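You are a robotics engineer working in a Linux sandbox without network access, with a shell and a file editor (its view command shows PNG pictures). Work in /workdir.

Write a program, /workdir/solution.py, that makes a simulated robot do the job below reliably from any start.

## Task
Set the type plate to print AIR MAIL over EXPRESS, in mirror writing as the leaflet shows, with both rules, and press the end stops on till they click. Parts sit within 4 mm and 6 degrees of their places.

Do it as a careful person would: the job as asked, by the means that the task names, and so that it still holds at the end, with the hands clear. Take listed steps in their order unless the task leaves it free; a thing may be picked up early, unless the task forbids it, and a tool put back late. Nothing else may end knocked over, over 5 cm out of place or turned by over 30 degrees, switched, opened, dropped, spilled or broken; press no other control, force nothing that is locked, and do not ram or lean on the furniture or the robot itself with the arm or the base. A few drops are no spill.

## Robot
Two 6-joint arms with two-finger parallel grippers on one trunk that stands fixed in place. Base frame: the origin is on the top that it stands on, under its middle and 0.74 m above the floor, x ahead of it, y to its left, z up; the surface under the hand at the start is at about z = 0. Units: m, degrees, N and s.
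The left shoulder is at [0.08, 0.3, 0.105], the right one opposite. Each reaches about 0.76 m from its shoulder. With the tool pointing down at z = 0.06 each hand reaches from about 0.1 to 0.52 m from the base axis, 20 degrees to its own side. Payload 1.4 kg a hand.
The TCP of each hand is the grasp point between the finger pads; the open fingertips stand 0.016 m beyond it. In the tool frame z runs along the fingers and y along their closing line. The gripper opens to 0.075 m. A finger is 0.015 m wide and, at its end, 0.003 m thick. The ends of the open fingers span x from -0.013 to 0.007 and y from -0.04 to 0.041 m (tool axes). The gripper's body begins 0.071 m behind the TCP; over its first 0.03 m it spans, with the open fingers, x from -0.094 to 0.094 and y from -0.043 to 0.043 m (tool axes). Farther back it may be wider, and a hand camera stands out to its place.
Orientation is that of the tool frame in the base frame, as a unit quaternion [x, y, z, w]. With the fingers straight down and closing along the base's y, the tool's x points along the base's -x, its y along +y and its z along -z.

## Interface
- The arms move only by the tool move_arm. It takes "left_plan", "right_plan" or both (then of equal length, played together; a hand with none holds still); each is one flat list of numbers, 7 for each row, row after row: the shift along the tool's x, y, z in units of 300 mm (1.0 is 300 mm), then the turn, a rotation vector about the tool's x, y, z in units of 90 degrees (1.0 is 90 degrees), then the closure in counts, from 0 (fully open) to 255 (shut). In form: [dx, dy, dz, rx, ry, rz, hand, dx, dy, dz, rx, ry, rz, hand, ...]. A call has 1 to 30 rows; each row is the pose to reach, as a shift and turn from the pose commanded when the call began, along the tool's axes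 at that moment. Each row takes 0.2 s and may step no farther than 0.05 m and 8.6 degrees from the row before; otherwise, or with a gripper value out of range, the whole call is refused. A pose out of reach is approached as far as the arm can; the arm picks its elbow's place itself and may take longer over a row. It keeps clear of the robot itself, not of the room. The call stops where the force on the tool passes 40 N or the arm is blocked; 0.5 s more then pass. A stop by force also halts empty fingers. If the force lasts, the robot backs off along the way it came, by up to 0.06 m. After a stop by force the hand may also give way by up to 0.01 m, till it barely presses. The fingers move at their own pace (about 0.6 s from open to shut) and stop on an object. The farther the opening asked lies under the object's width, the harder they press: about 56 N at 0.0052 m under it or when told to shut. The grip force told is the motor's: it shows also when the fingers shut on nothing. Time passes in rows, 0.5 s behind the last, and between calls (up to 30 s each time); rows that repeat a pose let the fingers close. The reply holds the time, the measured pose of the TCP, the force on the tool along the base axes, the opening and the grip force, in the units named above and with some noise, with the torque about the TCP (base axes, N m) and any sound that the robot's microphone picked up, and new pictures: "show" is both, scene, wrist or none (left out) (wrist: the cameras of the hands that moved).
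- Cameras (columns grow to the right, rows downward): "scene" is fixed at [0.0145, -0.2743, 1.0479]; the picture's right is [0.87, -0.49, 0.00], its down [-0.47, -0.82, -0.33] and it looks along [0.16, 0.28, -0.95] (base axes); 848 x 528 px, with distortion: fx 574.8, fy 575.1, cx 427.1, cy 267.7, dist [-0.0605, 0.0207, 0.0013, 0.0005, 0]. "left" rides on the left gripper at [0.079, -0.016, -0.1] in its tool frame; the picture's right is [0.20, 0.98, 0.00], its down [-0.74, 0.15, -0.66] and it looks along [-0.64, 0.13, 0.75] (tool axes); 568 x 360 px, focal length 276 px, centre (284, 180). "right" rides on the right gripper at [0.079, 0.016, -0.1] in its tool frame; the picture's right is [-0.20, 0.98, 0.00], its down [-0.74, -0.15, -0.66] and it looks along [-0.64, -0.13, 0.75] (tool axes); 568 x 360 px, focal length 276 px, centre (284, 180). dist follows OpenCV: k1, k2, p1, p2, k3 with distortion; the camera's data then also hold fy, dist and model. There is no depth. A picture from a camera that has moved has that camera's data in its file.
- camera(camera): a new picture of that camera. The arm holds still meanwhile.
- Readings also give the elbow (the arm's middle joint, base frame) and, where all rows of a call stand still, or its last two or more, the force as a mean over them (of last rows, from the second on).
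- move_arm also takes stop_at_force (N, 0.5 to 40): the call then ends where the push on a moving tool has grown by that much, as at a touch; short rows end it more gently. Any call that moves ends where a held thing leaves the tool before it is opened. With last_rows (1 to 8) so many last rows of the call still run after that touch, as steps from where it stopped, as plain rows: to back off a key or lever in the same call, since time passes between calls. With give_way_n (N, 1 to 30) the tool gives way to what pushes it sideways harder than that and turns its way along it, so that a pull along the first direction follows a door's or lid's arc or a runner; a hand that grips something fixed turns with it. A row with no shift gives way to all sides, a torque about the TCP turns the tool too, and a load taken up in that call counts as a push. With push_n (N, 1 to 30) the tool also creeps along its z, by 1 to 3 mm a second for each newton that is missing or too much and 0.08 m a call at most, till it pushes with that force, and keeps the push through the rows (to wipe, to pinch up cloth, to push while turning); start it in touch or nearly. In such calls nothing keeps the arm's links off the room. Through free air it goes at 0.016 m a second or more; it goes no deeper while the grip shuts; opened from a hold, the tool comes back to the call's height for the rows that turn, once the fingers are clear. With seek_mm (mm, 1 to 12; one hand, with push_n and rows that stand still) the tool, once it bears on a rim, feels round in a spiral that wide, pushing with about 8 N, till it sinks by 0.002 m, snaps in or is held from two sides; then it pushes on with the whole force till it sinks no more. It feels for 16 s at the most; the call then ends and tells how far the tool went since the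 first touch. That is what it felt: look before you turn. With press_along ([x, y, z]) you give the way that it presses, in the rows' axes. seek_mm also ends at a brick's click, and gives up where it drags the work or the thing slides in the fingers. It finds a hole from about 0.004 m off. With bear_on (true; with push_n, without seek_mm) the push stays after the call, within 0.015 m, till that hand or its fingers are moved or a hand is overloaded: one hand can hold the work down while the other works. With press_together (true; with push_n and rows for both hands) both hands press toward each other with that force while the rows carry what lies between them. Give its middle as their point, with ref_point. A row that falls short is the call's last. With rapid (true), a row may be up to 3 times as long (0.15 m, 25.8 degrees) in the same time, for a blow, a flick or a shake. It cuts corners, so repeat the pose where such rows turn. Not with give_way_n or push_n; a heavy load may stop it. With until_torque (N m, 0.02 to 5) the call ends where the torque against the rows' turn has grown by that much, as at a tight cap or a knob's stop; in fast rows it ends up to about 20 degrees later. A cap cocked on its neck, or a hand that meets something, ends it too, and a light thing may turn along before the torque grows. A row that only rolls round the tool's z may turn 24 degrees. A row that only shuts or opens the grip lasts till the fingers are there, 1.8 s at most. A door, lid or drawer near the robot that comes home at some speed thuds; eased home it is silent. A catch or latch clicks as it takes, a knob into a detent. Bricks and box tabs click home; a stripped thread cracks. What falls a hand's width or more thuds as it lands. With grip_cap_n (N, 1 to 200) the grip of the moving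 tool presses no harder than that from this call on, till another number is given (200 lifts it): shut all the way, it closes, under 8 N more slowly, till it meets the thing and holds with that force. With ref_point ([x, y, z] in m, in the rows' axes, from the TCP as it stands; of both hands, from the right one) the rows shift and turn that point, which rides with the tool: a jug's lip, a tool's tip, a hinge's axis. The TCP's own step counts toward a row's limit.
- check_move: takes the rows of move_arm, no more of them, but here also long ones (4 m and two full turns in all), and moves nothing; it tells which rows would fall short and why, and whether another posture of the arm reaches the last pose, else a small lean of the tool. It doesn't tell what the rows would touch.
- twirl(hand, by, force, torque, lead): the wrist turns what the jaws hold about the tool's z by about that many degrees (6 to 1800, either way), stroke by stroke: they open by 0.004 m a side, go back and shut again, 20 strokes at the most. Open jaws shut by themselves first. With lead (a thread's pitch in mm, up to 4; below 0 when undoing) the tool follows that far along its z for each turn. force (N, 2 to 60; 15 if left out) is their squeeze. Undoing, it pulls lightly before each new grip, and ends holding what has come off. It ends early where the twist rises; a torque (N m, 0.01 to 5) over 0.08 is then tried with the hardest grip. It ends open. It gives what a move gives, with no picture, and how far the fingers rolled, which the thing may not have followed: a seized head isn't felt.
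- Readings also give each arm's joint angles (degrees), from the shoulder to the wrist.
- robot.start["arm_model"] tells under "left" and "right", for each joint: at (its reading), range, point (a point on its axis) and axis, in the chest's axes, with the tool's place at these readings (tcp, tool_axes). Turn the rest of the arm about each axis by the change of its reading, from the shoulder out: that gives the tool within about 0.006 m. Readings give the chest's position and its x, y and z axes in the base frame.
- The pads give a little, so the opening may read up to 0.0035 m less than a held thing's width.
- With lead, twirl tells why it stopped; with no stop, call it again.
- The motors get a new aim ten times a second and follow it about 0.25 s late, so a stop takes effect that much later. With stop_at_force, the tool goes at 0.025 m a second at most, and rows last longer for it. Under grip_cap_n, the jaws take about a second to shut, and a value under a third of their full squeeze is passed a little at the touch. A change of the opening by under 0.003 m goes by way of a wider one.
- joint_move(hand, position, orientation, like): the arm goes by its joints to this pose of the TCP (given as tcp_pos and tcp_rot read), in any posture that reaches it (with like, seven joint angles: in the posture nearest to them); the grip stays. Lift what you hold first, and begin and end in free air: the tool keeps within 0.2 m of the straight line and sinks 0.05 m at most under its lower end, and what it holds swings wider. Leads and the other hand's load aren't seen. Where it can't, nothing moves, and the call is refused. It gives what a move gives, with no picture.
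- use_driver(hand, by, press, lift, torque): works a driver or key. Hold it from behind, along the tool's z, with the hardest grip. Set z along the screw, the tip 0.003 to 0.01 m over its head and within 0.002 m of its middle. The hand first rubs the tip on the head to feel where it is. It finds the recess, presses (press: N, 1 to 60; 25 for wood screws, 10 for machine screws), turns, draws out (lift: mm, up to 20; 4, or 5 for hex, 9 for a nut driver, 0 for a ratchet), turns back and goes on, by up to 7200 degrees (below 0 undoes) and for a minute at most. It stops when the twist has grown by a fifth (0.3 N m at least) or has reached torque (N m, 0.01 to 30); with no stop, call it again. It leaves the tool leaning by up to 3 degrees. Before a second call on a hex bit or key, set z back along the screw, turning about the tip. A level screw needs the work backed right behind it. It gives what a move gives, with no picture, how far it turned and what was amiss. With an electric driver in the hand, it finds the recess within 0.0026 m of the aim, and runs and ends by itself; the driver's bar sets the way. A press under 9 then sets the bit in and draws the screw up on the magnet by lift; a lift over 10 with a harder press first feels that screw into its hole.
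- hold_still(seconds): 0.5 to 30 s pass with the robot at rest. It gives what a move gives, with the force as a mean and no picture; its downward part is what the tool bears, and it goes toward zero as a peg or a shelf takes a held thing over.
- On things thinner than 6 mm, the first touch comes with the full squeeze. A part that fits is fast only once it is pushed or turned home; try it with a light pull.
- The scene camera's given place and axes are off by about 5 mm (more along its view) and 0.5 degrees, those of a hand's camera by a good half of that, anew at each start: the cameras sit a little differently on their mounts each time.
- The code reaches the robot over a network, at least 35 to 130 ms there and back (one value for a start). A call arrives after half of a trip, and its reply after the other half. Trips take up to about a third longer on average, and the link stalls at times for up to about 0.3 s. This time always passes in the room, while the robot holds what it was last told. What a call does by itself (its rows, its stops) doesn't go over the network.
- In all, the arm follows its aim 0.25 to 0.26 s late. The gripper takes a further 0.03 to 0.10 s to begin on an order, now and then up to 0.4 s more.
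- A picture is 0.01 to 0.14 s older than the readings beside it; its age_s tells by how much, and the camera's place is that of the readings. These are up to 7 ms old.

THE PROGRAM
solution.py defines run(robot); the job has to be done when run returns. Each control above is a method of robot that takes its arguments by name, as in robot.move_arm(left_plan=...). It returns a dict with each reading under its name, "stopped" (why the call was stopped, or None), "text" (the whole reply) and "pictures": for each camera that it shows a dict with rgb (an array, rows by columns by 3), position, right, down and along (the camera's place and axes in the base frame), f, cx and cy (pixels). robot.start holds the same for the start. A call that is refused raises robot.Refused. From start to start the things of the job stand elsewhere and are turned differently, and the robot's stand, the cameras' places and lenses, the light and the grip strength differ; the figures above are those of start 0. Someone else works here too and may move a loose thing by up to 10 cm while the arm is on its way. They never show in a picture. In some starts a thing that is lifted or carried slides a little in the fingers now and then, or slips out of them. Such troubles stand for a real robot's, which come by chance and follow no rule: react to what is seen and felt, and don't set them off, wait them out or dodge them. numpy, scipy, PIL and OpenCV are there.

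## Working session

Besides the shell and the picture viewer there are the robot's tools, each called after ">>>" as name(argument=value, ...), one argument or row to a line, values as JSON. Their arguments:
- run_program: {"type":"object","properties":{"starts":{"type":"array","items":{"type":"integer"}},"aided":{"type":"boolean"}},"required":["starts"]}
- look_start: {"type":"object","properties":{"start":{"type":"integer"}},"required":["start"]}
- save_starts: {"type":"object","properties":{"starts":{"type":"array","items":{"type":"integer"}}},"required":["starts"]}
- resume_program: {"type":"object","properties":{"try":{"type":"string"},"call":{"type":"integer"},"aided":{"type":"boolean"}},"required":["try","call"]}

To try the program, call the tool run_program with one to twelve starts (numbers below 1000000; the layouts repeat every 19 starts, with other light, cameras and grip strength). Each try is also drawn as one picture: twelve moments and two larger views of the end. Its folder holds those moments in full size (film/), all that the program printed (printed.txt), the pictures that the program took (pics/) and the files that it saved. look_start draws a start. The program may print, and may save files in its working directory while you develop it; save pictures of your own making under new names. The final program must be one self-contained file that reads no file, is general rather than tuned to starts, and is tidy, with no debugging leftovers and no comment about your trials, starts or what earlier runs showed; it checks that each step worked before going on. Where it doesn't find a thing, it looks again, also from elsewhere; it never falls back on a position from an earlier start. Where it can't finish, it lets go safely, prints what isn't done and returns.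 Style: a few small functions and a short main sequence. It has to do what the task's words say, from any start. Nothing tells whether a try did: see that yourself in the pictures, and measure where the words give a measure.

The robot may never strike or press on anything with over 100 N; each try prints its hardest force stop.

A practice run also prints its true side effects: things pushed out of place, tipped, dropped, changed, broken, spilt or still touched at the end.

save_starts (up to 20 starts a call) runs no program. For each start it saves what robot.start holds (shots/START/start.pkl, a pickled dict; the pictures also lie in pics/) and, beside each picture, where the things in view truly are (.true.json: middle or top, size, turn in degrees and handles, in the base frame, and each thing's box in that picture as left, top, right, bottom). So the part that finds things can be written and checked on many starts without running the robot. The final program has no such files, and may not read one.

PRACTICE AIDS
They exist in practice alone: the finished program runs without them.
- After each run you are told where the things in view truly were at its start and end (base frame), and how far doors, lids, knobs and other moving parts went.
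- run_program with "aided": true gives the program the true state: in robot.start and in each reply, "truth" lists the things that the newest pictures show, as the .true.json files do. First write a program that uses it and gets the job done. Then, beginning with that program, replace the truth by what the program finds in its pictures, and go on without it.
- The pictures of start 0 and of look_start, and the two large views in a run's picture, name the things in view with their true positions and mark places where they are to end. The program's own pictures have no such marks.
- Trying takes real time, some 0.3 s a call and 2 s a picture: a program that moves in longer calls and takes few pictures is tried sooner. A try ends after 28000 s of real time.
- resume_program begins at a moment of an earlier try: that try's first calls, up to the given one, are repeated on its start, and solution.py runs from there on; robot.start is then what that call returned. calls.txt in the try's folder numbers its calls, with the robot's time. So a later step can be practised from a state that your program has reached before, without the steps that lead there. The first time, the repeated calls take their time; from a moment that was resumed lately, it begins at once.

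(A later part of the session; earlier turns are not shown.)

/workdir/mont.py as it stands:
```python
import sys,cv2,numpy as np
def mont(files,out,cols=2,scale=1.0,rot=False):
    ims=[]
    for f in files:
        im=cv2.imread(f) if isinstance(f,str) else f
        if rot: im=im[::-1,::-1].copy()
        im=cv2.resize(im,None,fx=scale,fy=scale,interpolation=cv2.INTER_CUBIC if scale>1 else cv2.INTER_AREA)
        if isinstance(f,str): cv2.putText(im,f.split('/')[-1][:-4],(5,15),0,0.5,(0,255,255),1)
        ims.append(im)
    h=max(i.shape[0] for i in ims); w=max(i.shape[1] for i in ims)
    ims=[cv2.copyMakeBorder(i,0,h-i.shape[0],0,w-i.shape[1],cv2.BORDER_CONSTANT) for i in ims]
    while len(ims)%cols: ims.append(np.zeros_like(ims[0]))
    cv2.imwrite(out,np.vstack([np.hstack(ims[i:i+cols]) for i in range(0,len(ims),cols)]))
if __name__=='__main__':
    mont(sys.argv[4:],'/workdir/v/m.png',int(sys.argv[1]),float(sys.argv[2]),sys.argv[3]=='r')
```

View /workdir/v/m.png

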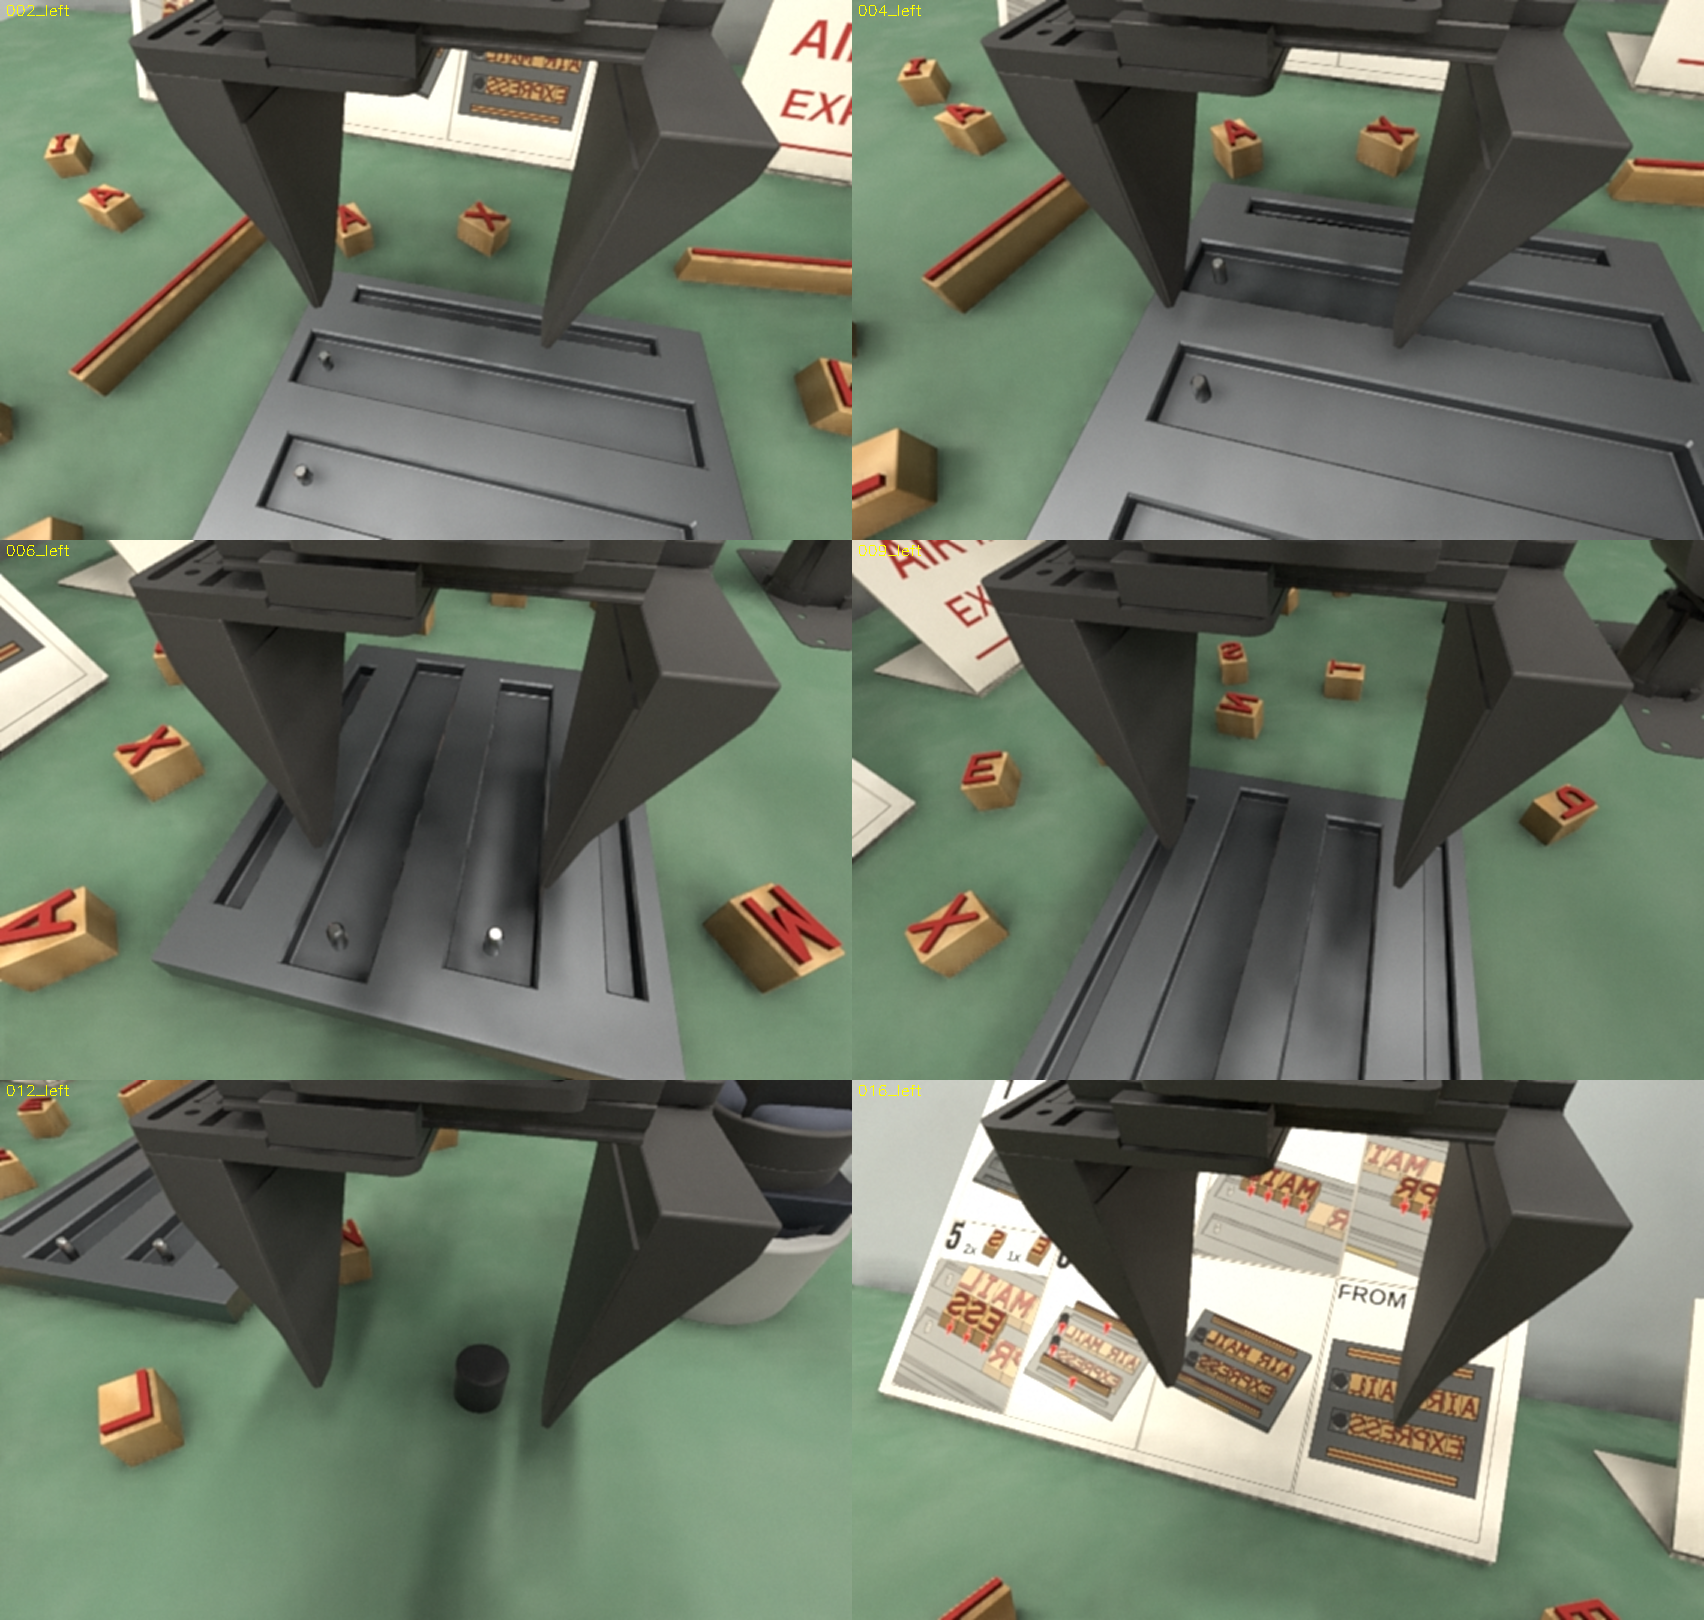

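```bash
cd /workdir; cat > solution.py <<'EOF'
import numpy as np, os, pickle, time, sys
from scipy.spatial.transform import Rotation as Rot
def down(yaw, lean=0, side=0):
    R0=np.diag([-1.,1,-1])
    return Rot.from_euler('z',yaw,degrees=True).as_matrix()@Rot.from_euler('y',-lean,degrees=True).as_matrix()@Rot.from_euler('x',side,degrees=True).as_matrix()@R0
def run(robot):
    log=[]
    def go(hand,p,R):
        try:
            r=robot.joint_move(hand=hand,position=list(map(float,p)),orientation=list(Rot.from_matrix(R).as_quat()))
        except robot.Refused as e:
            print('refused',p,e); return
        robot.hold_still(seconds=0.5)
        r=robot.camera(camera=hand)
        log.append((hand,r))
        return r
    def view(hand,p,R): return go(hand,p,R)
    for hand,s in (('left',1),('right',-1)):
        for p,y,l in [([0.36,0.0,0.15],0,0),([0.38,0.03,0.11],0,0),([0.36,0.06,0.06],0,0),([0.32,0.07,0.06],-30,0),([0.31,0.06,0.06],-90,0),([0.31,0.02,0.06],-90,0),([0.31,-0.03,0.15],-80,0),
                  ([0.28,0.03,0.06],-120,0),([0.25,0.03,0.10],-140,0),([0.31,0.12,0.05],-90,0),([0.26,0.06,0.05],0,0),([0.24,0.02,0.06],0,15),([0.33,0.08,0.06],60,0),([0.31,0.10,0.1],70,0)]:
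            go(hand,[p[0],s*p[1],p[2]],down(s*y,l))
        if hand=='left':
            go(hand,[0.45,0.1,0.16],down(0,30))
            go(hand,[0.53,0.05,0.16],down(0,35))
            go(hand,[0.56,0.03,0.14],down(-10,35))
            go(hand,[0.45,0.1,0.16],down(0,30))
        go(hand,[0.25,s*0.55,0.15],down(s*50))
    log.append(('scene',robot.camera(camera='scene')))
    pickle.dump(log,open('log.pkl','wb'))
EOF
```

```text
(no output)
```

>>> run_program(
  starts=[0],
)

```text
start 0: the program ran to its end; ended at 63 s after 89 calls; force stops 0; side effects: none; picture: runs/004_start0/film.png
truly, at the start (base frame, m): type plate middle [0.31, 0.0, 0.011], turned -90.0 degrees; letter a type block middle [0.433, 0.103, 0.012], turned -48.0 degrees; letter i type block middle [0.332, -0.412, 0.012], turned 22.0 degrees; letter r type block middle [0.269, 0.234, 0.012], turned -133.0 degrees; blank type block middle [0.427, -0.328, 0.01], turned 73.0 degrees; letter m type block middle [0.19, 0.047, 0.012], turned 34.0 degrees; letter a type block middle [0.419, 0.274, 0.012], turned -14.0 degrees; letter i type block middle [0.467, 0.351, 0.012], turned -58.0 degrees; letter l type block middle [0.232, 0.163, 0.012], turned -139.0 degrees; letter e type block middle [0.382, -0.359, 0.012], turned -10.0 degrees; letter x type block middle [0.453, 0.017, 0.012], turned 150.0 degrees; letter p type block middle [0.173, -0.117, 0.012], turned 129.0 degrees; letter r type block middle [0.255, 0.359, 0.012], turned -62.0 degrees; letter e type block middle [0.501, -0.072, 0.012], turned 25.0 degrees; letter s type block middle [0.225, -0.23, 0.012], turned 123.0 degrees; letter s type block middle [0.397, -0.23, 0.012], turned 25.0 degrees
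truly, at the end (base frame, m): type plate middle [0.31, 0.0, 0.011], turned -90.0 degrees; letter a type block middle [0.433, 0.103, 0.012], turned -48.0 degrees; letter i type block middle [0.332, -0.412, 0.012], turned 22.0 degrees; letter r type block middle [0.269, 0.234, 0.012], turned -133.0 degrees; blank type block middle [0.427, -0.328, 0.01], turned 73.0 degrees; letter m type block middle [0.19, 0.047, 0.012], turned 34.0 degrees; letter a type block middle [0.419, 0.274, 0.012], turned -14.0 degrees; letter i type block middle [0.467, 0.351, 0.012], turned -58.0 degrees; letter l type block middle [0.232, 0.163, 0.012], turned -139.0 degrees; letter e type block middle [0.382, -0.359, 0.012], turned -10.0 degrees; letter x type block middle [0.453, 0.017, 0.012], turned 150.0 degrees; letter p type block middle [0.173, -0.117, 0.012], turned 129.0 degrees; letter r type block middle [0.255, 0.359, 0.012], turned -62.0 degrees; letter e type block middle [0.501, -0.072, 0.012], turned 25.0 degrees; letter s type block middle [0.225, -0.23, 0.012], turned 123.0 degrees; letter s type block middle [0.397, -0.23, 0.012], turned 25.0 degrees
refused [0.36, 0.0, 0.15] it found no way there; nothing moved
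refused [0.38, 0.03, 0.11] it found no way there; nothing moved
refused [0.31, -0.03, 0.15] it found no way there; nothing moved
refused [0.56, 0.03, 0.14] it found no way there; nothing moved
refused [0.36, -0.0, 0.15] it found no way there; nothing moved
refused [0.38, -0.03, 0.11] it found no way there; nothing moved
refused [0.31, 0.03, 0.15] it found no way there; nothing moved
```

```bash
cd /workdir; cat > t1.py <<'EOF'
import pickle,cv2,numpy as np
from mont import mont
log=pickle.load(open('runs/004_start0/log.pkl','rb'))
print(len(log))
def project(p,X):
    d=X-p['position']; 
    x=d@p['right']/(d@p['along']); y=d@p['down']/(d@p['along'])
    if 'dist' in p:
        k1,k2,p1,p2,k3=p['dist']; r=x*x+y*y; g=1+k1*r+k2*r*r
        x,y=x*g+2*p1*x*y+p2*(r+2*x*x), y*g+p1*(r+2*y*y)+2*p2*x*y
    return np.stack([x*p['f']+p['cx'],y*p.get('fy',p['f'])+p['cy']],-1)
def rect(p,z,res=0.0005):
    u,v=np.meshgrid(np.arange(-0.13,0.13,res),np.arange(0.11,-0.11,-res))
    X=np.stack([0.31+v,-u,np.full_like(u,z)],-1)
    m=project(p,X).astype(np.float32)
    return cv2.remap(p['rgb'][:,:,::-1].copy(),m[...,0],m[...,1],cv2.INTER_CUBIC)
if __name__=='__main__':
    ims=[rect(r['pictures'][h],0.016) for h,r in log]
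    mont([ims[i] for i in (0,1,2,6,15,16,17,21,len(log)-1)],'v/m.png',3,1)
    cv2.imwrite('v/l.png',cv2.resize(log[12][1]['pictures']['left']['rgb'][::-1,::-1,::-1],None,fx=2,fy=2,interpolation=cv2.INTER_CUBIC))
EOF
python3 t1.py
```

```text
28
```

View /workdir/v/m.png

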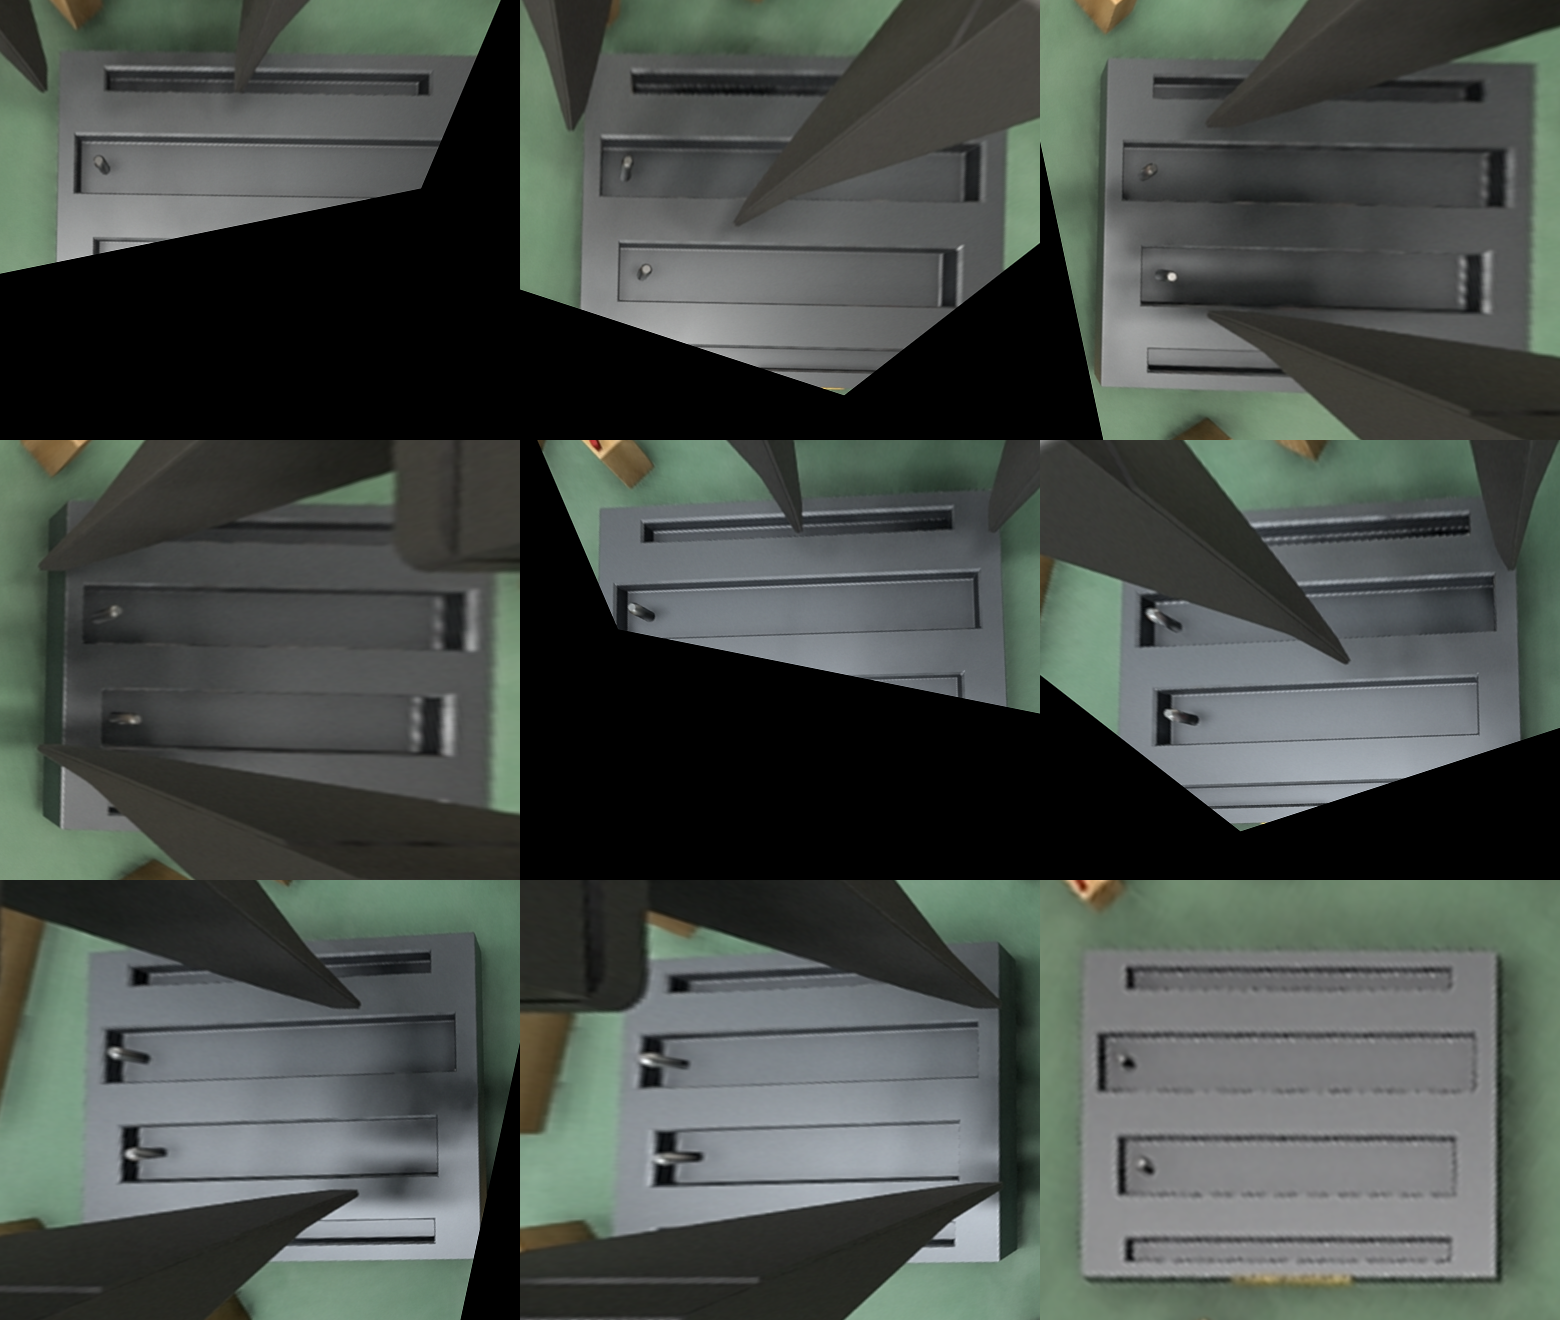

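View /workdir/v/l.png

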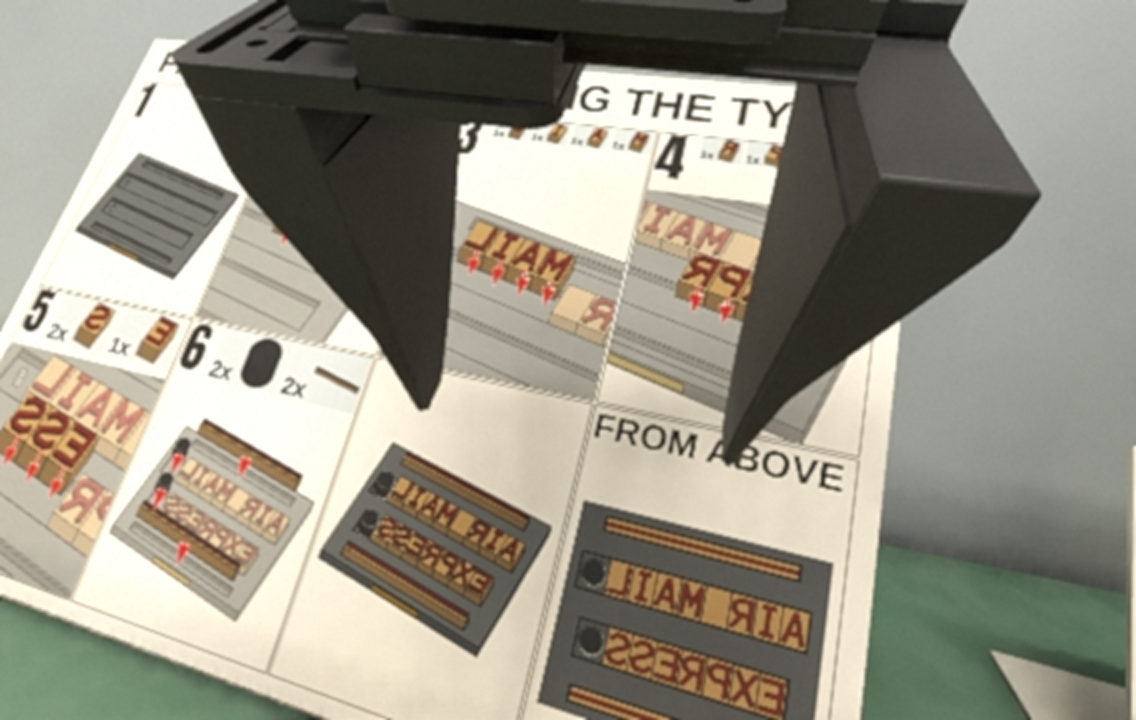

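```bash
cd /workdir; cat > t2.py <<'EOF'
from t1 import *
def crop(i,x,y,w=110,h=80,s=5):
    hd,r=log[i]; im=r['pictures'][hd]['rgb'][::-1,::-1,::-1]
    return cv2.resize(im[y:y+h,x:x+w],None,fx=s,fy=s,interpolation=cv2.INTER_CUBIC)
im=cv2.imread('runs/003_start0/pics/004_left.png')[::-1,::-1]
im2=cv2.imread('runs/003_start0/pics/006_left.png')[::-1,::-1]
im3=cv2.imread('runs/003_start0/pics/012_left.png')[::-1,::-1]
def c(im,x,y,w=110,h=80,s=4.5): return cv2.resize(im[y:y+h,x:x+w],None,fx=s,fy=s,interpolation=cv2.INTER_CUBIC)
mont([c(im,185,215),c(im,458,260),c(im2,280,240),c(im2,458,222),c(im3,40,180),c(im3,270,155)],'v/m.png',3,1)
EOF
python3 t2.py
```

```text
28
```

View /workdir/v/m.png

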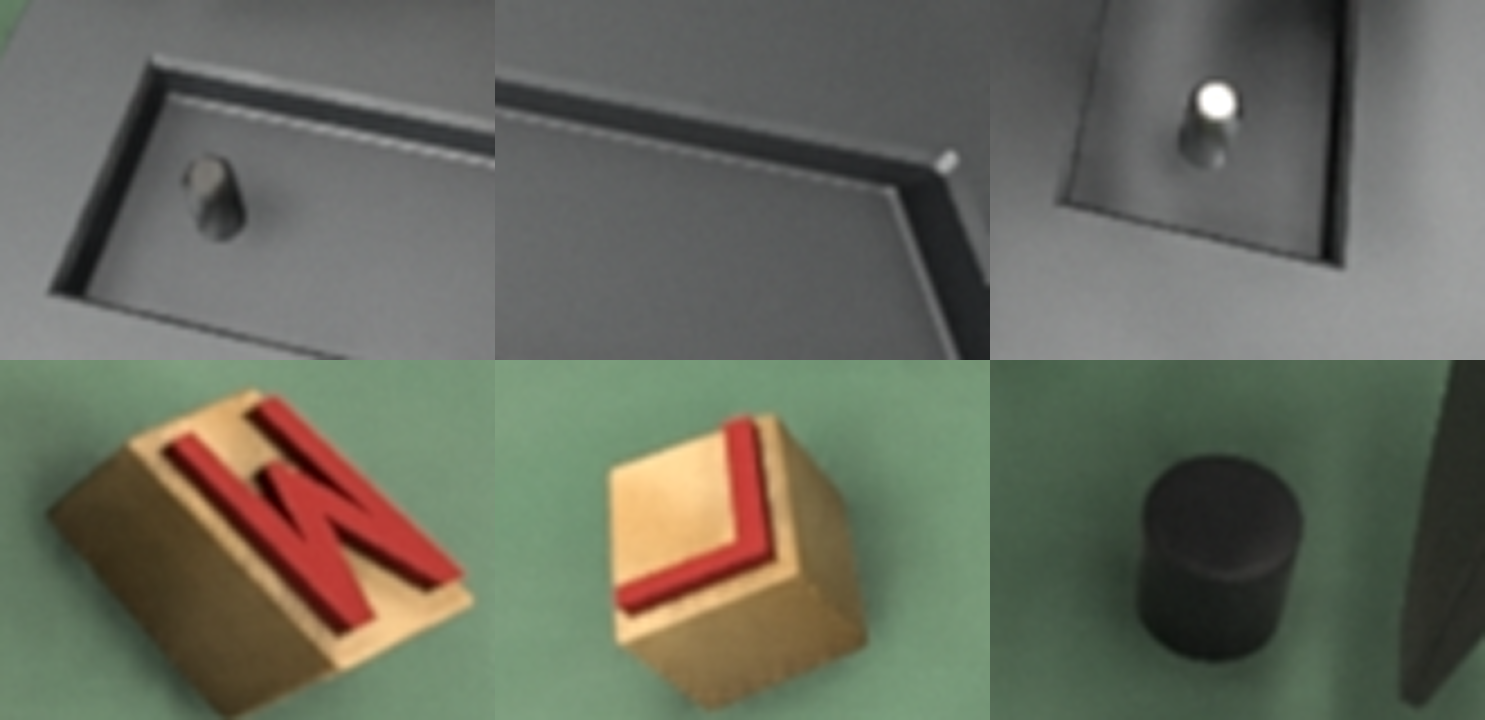

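```bash
cd /workdir; cat > t3.py <<'EOF'
import pickle,numpy as np,json
from scipy.spatial.transform import Rotation as Rot
np.set_printoptions(precision=4,suppress=True,linewidth=150)
for s in (0,6,9):
  d=pickle.load(open(f'shots/{s}/start.pkl','rb'))
  for h in ('left','right'):
    m=d['arm_model'][h]
    idx=[0,1,3,4,5,6]
    P=np.array(m['point'])[idx]; A=np.array(m['axis'])[idx]; q=np.array(m['at'])[idx]
    T=np.array(m['tcp']); Rt=np.array(m['tool_axes']).T
    ref=np.array([0,0,90,0,90,0.])
    # move to the reference posture
    for i in range(6):
        R=Rot.from_rotvec(A[i]/np.linalg.norm(A[i])*np.radians(ref[i]-q[i])).as_matrix()
        P[i+1:]=(P[i+1:]-P[i])@R.T+P[i]; A[i+1:]=A[i+1:]@R.T; T=R@(T-P[i])+P[i]; Rt=R@Rt
    if s==0: print(h,'\n',np.hstack([P,A]),'\n',Rt)
    print(T)
for s in range(19):
    t=json.load(open(f'shots/{s}/pics/000_scene.true.json'))['things']
    c=np.array([x['centre'][:2] for x in t[1:]])
    dl=np.linalg.norm(c-[0.06,0.3],axis=1); dr=np.linalg.norm(c-[0.06,-0.3],axis=1)
    dm=np.minimum(dl,dr)
    D=np.linalg.norm(c[:,None]-c[None],axis=2)+np.eye(len(c))
    pl=np.array(t[0]['centre'][:2])
    print(s,'far',np.sort(dm)[-4:].round(3),'near',dm.min().round(3),'gap',D.min().round(3),'plate',np.linalg.norm(pl-[.06,.3]).round(3),np.linalg.norm(pl-[.06,-.3]).round(3), 'x',c[:,0].min(),c[:,0].max(),'y',c[:,1].min(),c[:,1].max())
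EOF
python3 t3.py
```

```text
left 
 [[ 0.06    0.3    -0.0409  0.      0.     -1.    ]
 [ 0.08    0.2999 -0.     -0.      1.      0.    ]
 [ 0.08    0.3     0.2641 -0.      1.      0.    ]
 [ 0.325   0.3     0.324  -0.      1.      0.    ]
 [ 0.399   0.3     0.3634  0.     -0.      1.    ]
 [ 0.4343  0.3     0.3239 -1.     -0.      0.0001]] 
 [[-0.0001 -0.0001  1.    ]
 [-0.      1.      0.    ]
 [-1.      0.     -0.0001]]
[0.5653 0.3001 0.28  ]
right 
 [[ 0.06   -0.3    -0.0409  0.      0.      1.    ]
 [ 0.08   -0.2999 -0.      0.      1.      0.    ]
 [ 0.08   -0.2999  0.2641  0.      1.     -0.    ]
 [ 0.3249 -0.2999  0.324   0.      1.     -0.    ]
 [ 0.3989 -0.3     0.3635 -0.     -0.     -1.    ]
 [ 0.4342 -0.3     0.324   1.      0.      0.    ]] 
 [[ 0.     -0.      1.    ]
 [-0.0001  1.      0.    ]
 [-1.     -0.      0.    ]]
[ 0.5652 -0.3     0.2801]
[0.5653 0.3    0.2801]
[ 0.5653 -0.2999  0.28  ]
[0.5653 0.3    0.28  ]
[ 0.5653 -0.3     0.2801]
0 far [0.41  0.422 0.484 0.496] near 0.179 gap 0.055 plate 0.391 0.391 x 0.173 0.501 y -0.412 0.359
1 far [0.479 0.497 0.517 0.57 ] near 0.172 gap 0.057 plate 0.461 0.391 x 0.212 0.562 y -0.391 0.309
2 far [0.378 0.462 0.482 0.535] near 0.106 gap 0.066 plate 0.391 0.391 x 0.116 0.55 y -0.375 0.329
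3 far [0.512 0.516 0.546 0.553] near 0.199 gap 0.061 plate 0.461 0.391 x 0.158 0.576 y -0.399 0.231
4 far [0.425 0.476 0.507 0.519] near 0.134 gap 0.054 plate 0.391 0.391 x 0.158 0.519 y -0.423 0.384
5 far [0.411 0.452 0.485 0.501] near 0.174 gap 0.058 plate 0.391 0.391 x 0.078 0.496 y -0.356 0.254
6 far [0.511 0.536 0.545 0.589] near 0.154 gap 0.052 plate 0.636 0.341 x 0.141 0.597 y -0.564 0.068
7 far [0.513 0.52  0.527 0.566] near 0.23 gap 0.048 plate 0.431 0.374 x 0.096 0.579 y -0.424 0.293
8 far [0.412 0.448 0.455 0.46 ] near 0.207 gap 0.049 plate 0.461 0.391 x 0.194 0.517 y -0.417 0.287
9 far [0.457 0.464 0.478 0.494] near 0.138 gap 0.054 plate 0.304 0.626 x 0.141 0.503 y -0.151 0.609
10 far [0.392 0.406 0.46  0.47 ] near 0.105 gap 0.057 plate 0.391 0.391 x 0.112 0.508 y -0.349 0.348
11 far [0.554 0.57  0.59  0.617] near 0.153 gap 0.051 plate 0.627 0.383 x 0.142 0.646 y -0.389 0.08
12 far [0.46  0.475 0.509 0.552] near 0.156 gap 0.048 plate 0.391 0.461 x 0.112 0.574 y -0.333 0.381
13 far [0.516 0.527 0.531 0.544] near 0.154 gap 0.055 plate 0.534 0.375 x 0.154 0.57 y -0.563 0.214
14 far [0.544 0.555 0.617 0.618] near 0.233 gap 0.062 plate 0.627 0.383 x 0.16 0.666 y -0.473 0.075
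15 far [0.469 0.478 0.487 0.562] near 0.125 gap 0.056 plate 0.626 0.304 x 0.144 0.536 y -0.628 0.118
16 far [0.539 0.6   0.706 0.774] near 0.147 gap 0.058 plate 0.507 0.543 x 0.078 0.811 y -0.215 0.239
17 far [0.463 0.492 0.521 0.545] near 0.108 gap 0.046 plate 0.441 0.281 x 0.159 0.572 y -0.376 0.333
18 far [0.523 0.544 0.587 0.671] near 0.1 gap 0.057 plate 0.627 0.383 x 0.09 0.73 y -0.411 0.146
```

>>> save_starts(
  starts=[19,20,25,30,33,35,37,54,56,73,1000,5003,77777,123456],
)

```text
shots/19: start.pkl, pics/000_scene.true.json, pics/000_right.true.json, pics/000_left.true.json
shots/20: start.pkl, pics/000_scene.true.json, pics/000_right.true.json, pics/000_left.true.json
shots/25: start.pkl, pics/000_scene.true.json, pics/000_right.true.json, pics/000_left.true.json
shots/30: start.pkl, pics/000_scene.true.json, pics/000_right.true.json, pics/000_left.true.json
shots/33: start.pkl, pics/000_scene.true.json, pics/000_right.true.json, pics/000_left.true.json
shots/35: start.pkl, pics/000_scene.true.json, pics/000_right.true.json, pics/000_left.true.json
shots/37: start.pkl, pics/000_scene.true.json, pics/000_right.true.json, pics/000_left.true.json
shots/54: start.pkl, pics/000_scene.true.json, pics/000_right.true.json, pics/000_left.true.json
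shots/56: start.pkl, pics/000_scene.true.json, pics/000_right.true.json, pics/000_left.true.json
shots/73: start.pkl, pics/000_scene.true.json, pics/000_right.true.json, pics/000_left.true.json
shots/1000: start.pkl, pics/000_scene.true.json, pics/000_right.true.json, pics/000_left.true.json
shots/5003: start.pkl, pics/000_scene.true.json, pics/000_right.true.json, pics/000_left.true.json
shots/77777: start.pkl, pics/000_scene.true.json, pics/000_right.true.json, pics/000_left.true.json
shots/123456: start.pkl, pics/000_scene.true.json, pics/000_right.true.json, pics/000_left.true.json
```

```bash
cd /workdir; cat > t4.py <<'EOF'
import pickle,numpy as np,json,cv2
from mont import mont
ims=[]
for s in [0,19,1,20,6,25,11,30,14,33,16,35,54,73,18,37,56,12,1000,5003,77777,10,123456,13]:
    t=json.load(open(f'shots/{s}/pics/000_scene.true.json'))['things']
    d=pickle.load(open(f'shots/{s}/start.pkl','rb'))
    print(s,s%19,t[0]['centre'],t[0]['yaw'],t[1]['centre'],t[1]['yaw'],t[-1]['centre'],d['pictures']['scene']['position'],d['pictures']['scene']['f'])
    if s in (35,54,37,30): ims.append(f'shots/{s}/pics/000_scene.png')
mont(ims,'v/m.png',2,0.8)
EOF
python3 t4.py
```

```text
0 0 [0.31, 0.0, 0.011] -90.0 [0.433, 0.103, 0.012] -48.0 [0.397, -0.23, 0.012] [ 0.0145 -0.2743  1.0479] 574.8
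19 0 [0.31, 0.0, 0.011] -90.0 [0.433, 0.103, 0.012] -48.0 [0.397, -0.23, 0.012] [-0.0666 -0.2003  1.4113] 668.2
1 1 [0.36, -0.05, 0.011] -90.0 [0.234, -0.144, 0.012] -150.0 [0.514, 0.099, 0.012] [0.1429 0.0829 1.0888] 576.5
20 1 [0.36, -0.05, 0.011] -90.0 [0.18, -0.416, 0.012] 12.0 [0.514, 0.099, 0.012] [ 0.0958 -0.5712  0.9464] 514.4
6 6 [0.396, -0.24, 0.011] -45.0 [0.478, -0.063, 0.012] 138.0 [0.534, -0.491, 0.012] [ 0.1183 -0.307   1.1412] 540.0
25 6 [0.396, -0.24, 0.011] -45.0 [0.478, -0.063, 0.012] 138.0 [0.534, -0.491, 0.012] [ 0.087  -0.2521  1.1362] 533.7
11 11 [0.431, -0.205, 0.011] -45.0 [0.547, -0.308, 0.012] 6.0 [0.488, -0.089, 0.012] [ 0.1428 -0.5281  1.3685] 668.2
30 11 [0.431, -0.205, 0.011] -45.0 [0.547, -0.308, 0.012] 6.0 [0.488, -0.089, 0.012] [ 0.251  -0.2578  1.0831] 623.3
14 14 [0.431, -0.205, 0.011] -45.0 [0.181, 0.06, 0.012] -79.0 [0.413, 0.057, 0.012] [ 0.2391 -0.4024  1.082 ] 668.2
33 14 [0.431, -0.205, 0.011] -45.0 [0.181, 0.06, 0.012] -79.0 [0.413, 0.057, 0.012] [ 0.3314 -0.3903  1.096 ] 554.9
16 16 [0.49, 0.032, 0.011] 91.0 [0.206, 0.236, 0.012] -17.0 [0.592, -0.215, 0.012] [-0.2561 -0.266   0.7106] 563.5
35 16 [0.49, 0.032, 0.011] 91.0 [0.206, 0.236, 0.012] -17.0 [0.592, -0.215, 0.012] [ 0.4133 -0.2924  1.0688] 639.3
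54 16 [0.49, 0.032, 0.011] 91.0 [0.206, 0.236, 0.012] -17.0 [0.592, -0.215, 0.012] [ 0.4739 -0.2234  1.0881] 541.7
73 16 [0.49, 0.032, 0.011] 91.0 [0.206, 0.236, 0.012] -17.0 [0.592, -0.215, 0.012] [ 0.4219 -0.3132  1.0627] 649.9
18 18 [0.431, -0.205, 0.011] -45.0 [0.2, -0.062, 0.012] 98.0 [0.153, -0.264, 0.012] [ 0.3918 -0.4059  1.0685] 436.8
37 18 [0.431, -0.205, 0.011] -45.0 [0.2, -0.062, 0.012] 98.0 [0.153, -0.264, 0.012] [ 0.8194 -0.8022  0.6629] 579.3
56 18 [0.431, -0.205, 0.011] -45.0 [0.2, -0.062, 0.012] 98.0 [0.153, -0.264, 0.012] [ 0.2246 -0.5199  1.3923] 668.2
12 12 [0.36, 0.05, 0.011] -90.0 [0.351, 0.235, 0.012] 118.0 [0.112, -0.153, 0.012] [-0.0104 -0.1044  1.0491] 559.8
1000 12 [0.36, 0.05, 0.011] -90.0 [0.351, 0.235, 0.012] 118.0 [0.112, -0.153, 0.012] [-0.0391  0.0074  1.0439] 668.2
5003 6 [0.396, -0.24, 0.011] -45.0 [0.478, -0.063, 0.012] 138.0 [0.534, -0.491, 0.012] [ 0.2036 -0.6054  1.0861] 494.4
77777 10 [0.31, 0.0, 0.011] -90.0 [0.185, 0.054, 0.012] 163.0 [0.508, -0.157, 0.012] [0.129  0.0271 1.0464] 563.4
10 10 [0.31, 0.0, 0.011] -90.0 [0.185, 0.054, 0.012] 163.0 [0.508, -0.157, 0.012] [ 0.0658 -0.0324  1.0326] 624.8
123456 13 [0.389, -0.12, 0.011] 178.0 [0.299, 0.066, 0.012] -50.0 [0.445, 0.109, 0.012] [ 0.1141 -0.1457  1.1392] 584.8
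13 13 [0.389, -0.12, 0.011] 178.0 [0.299, 0.066, 0.012] -50.0 [0.445, 0.109, 0.012] [ 0.1177 -0.1909  1.1385] 613.8
```

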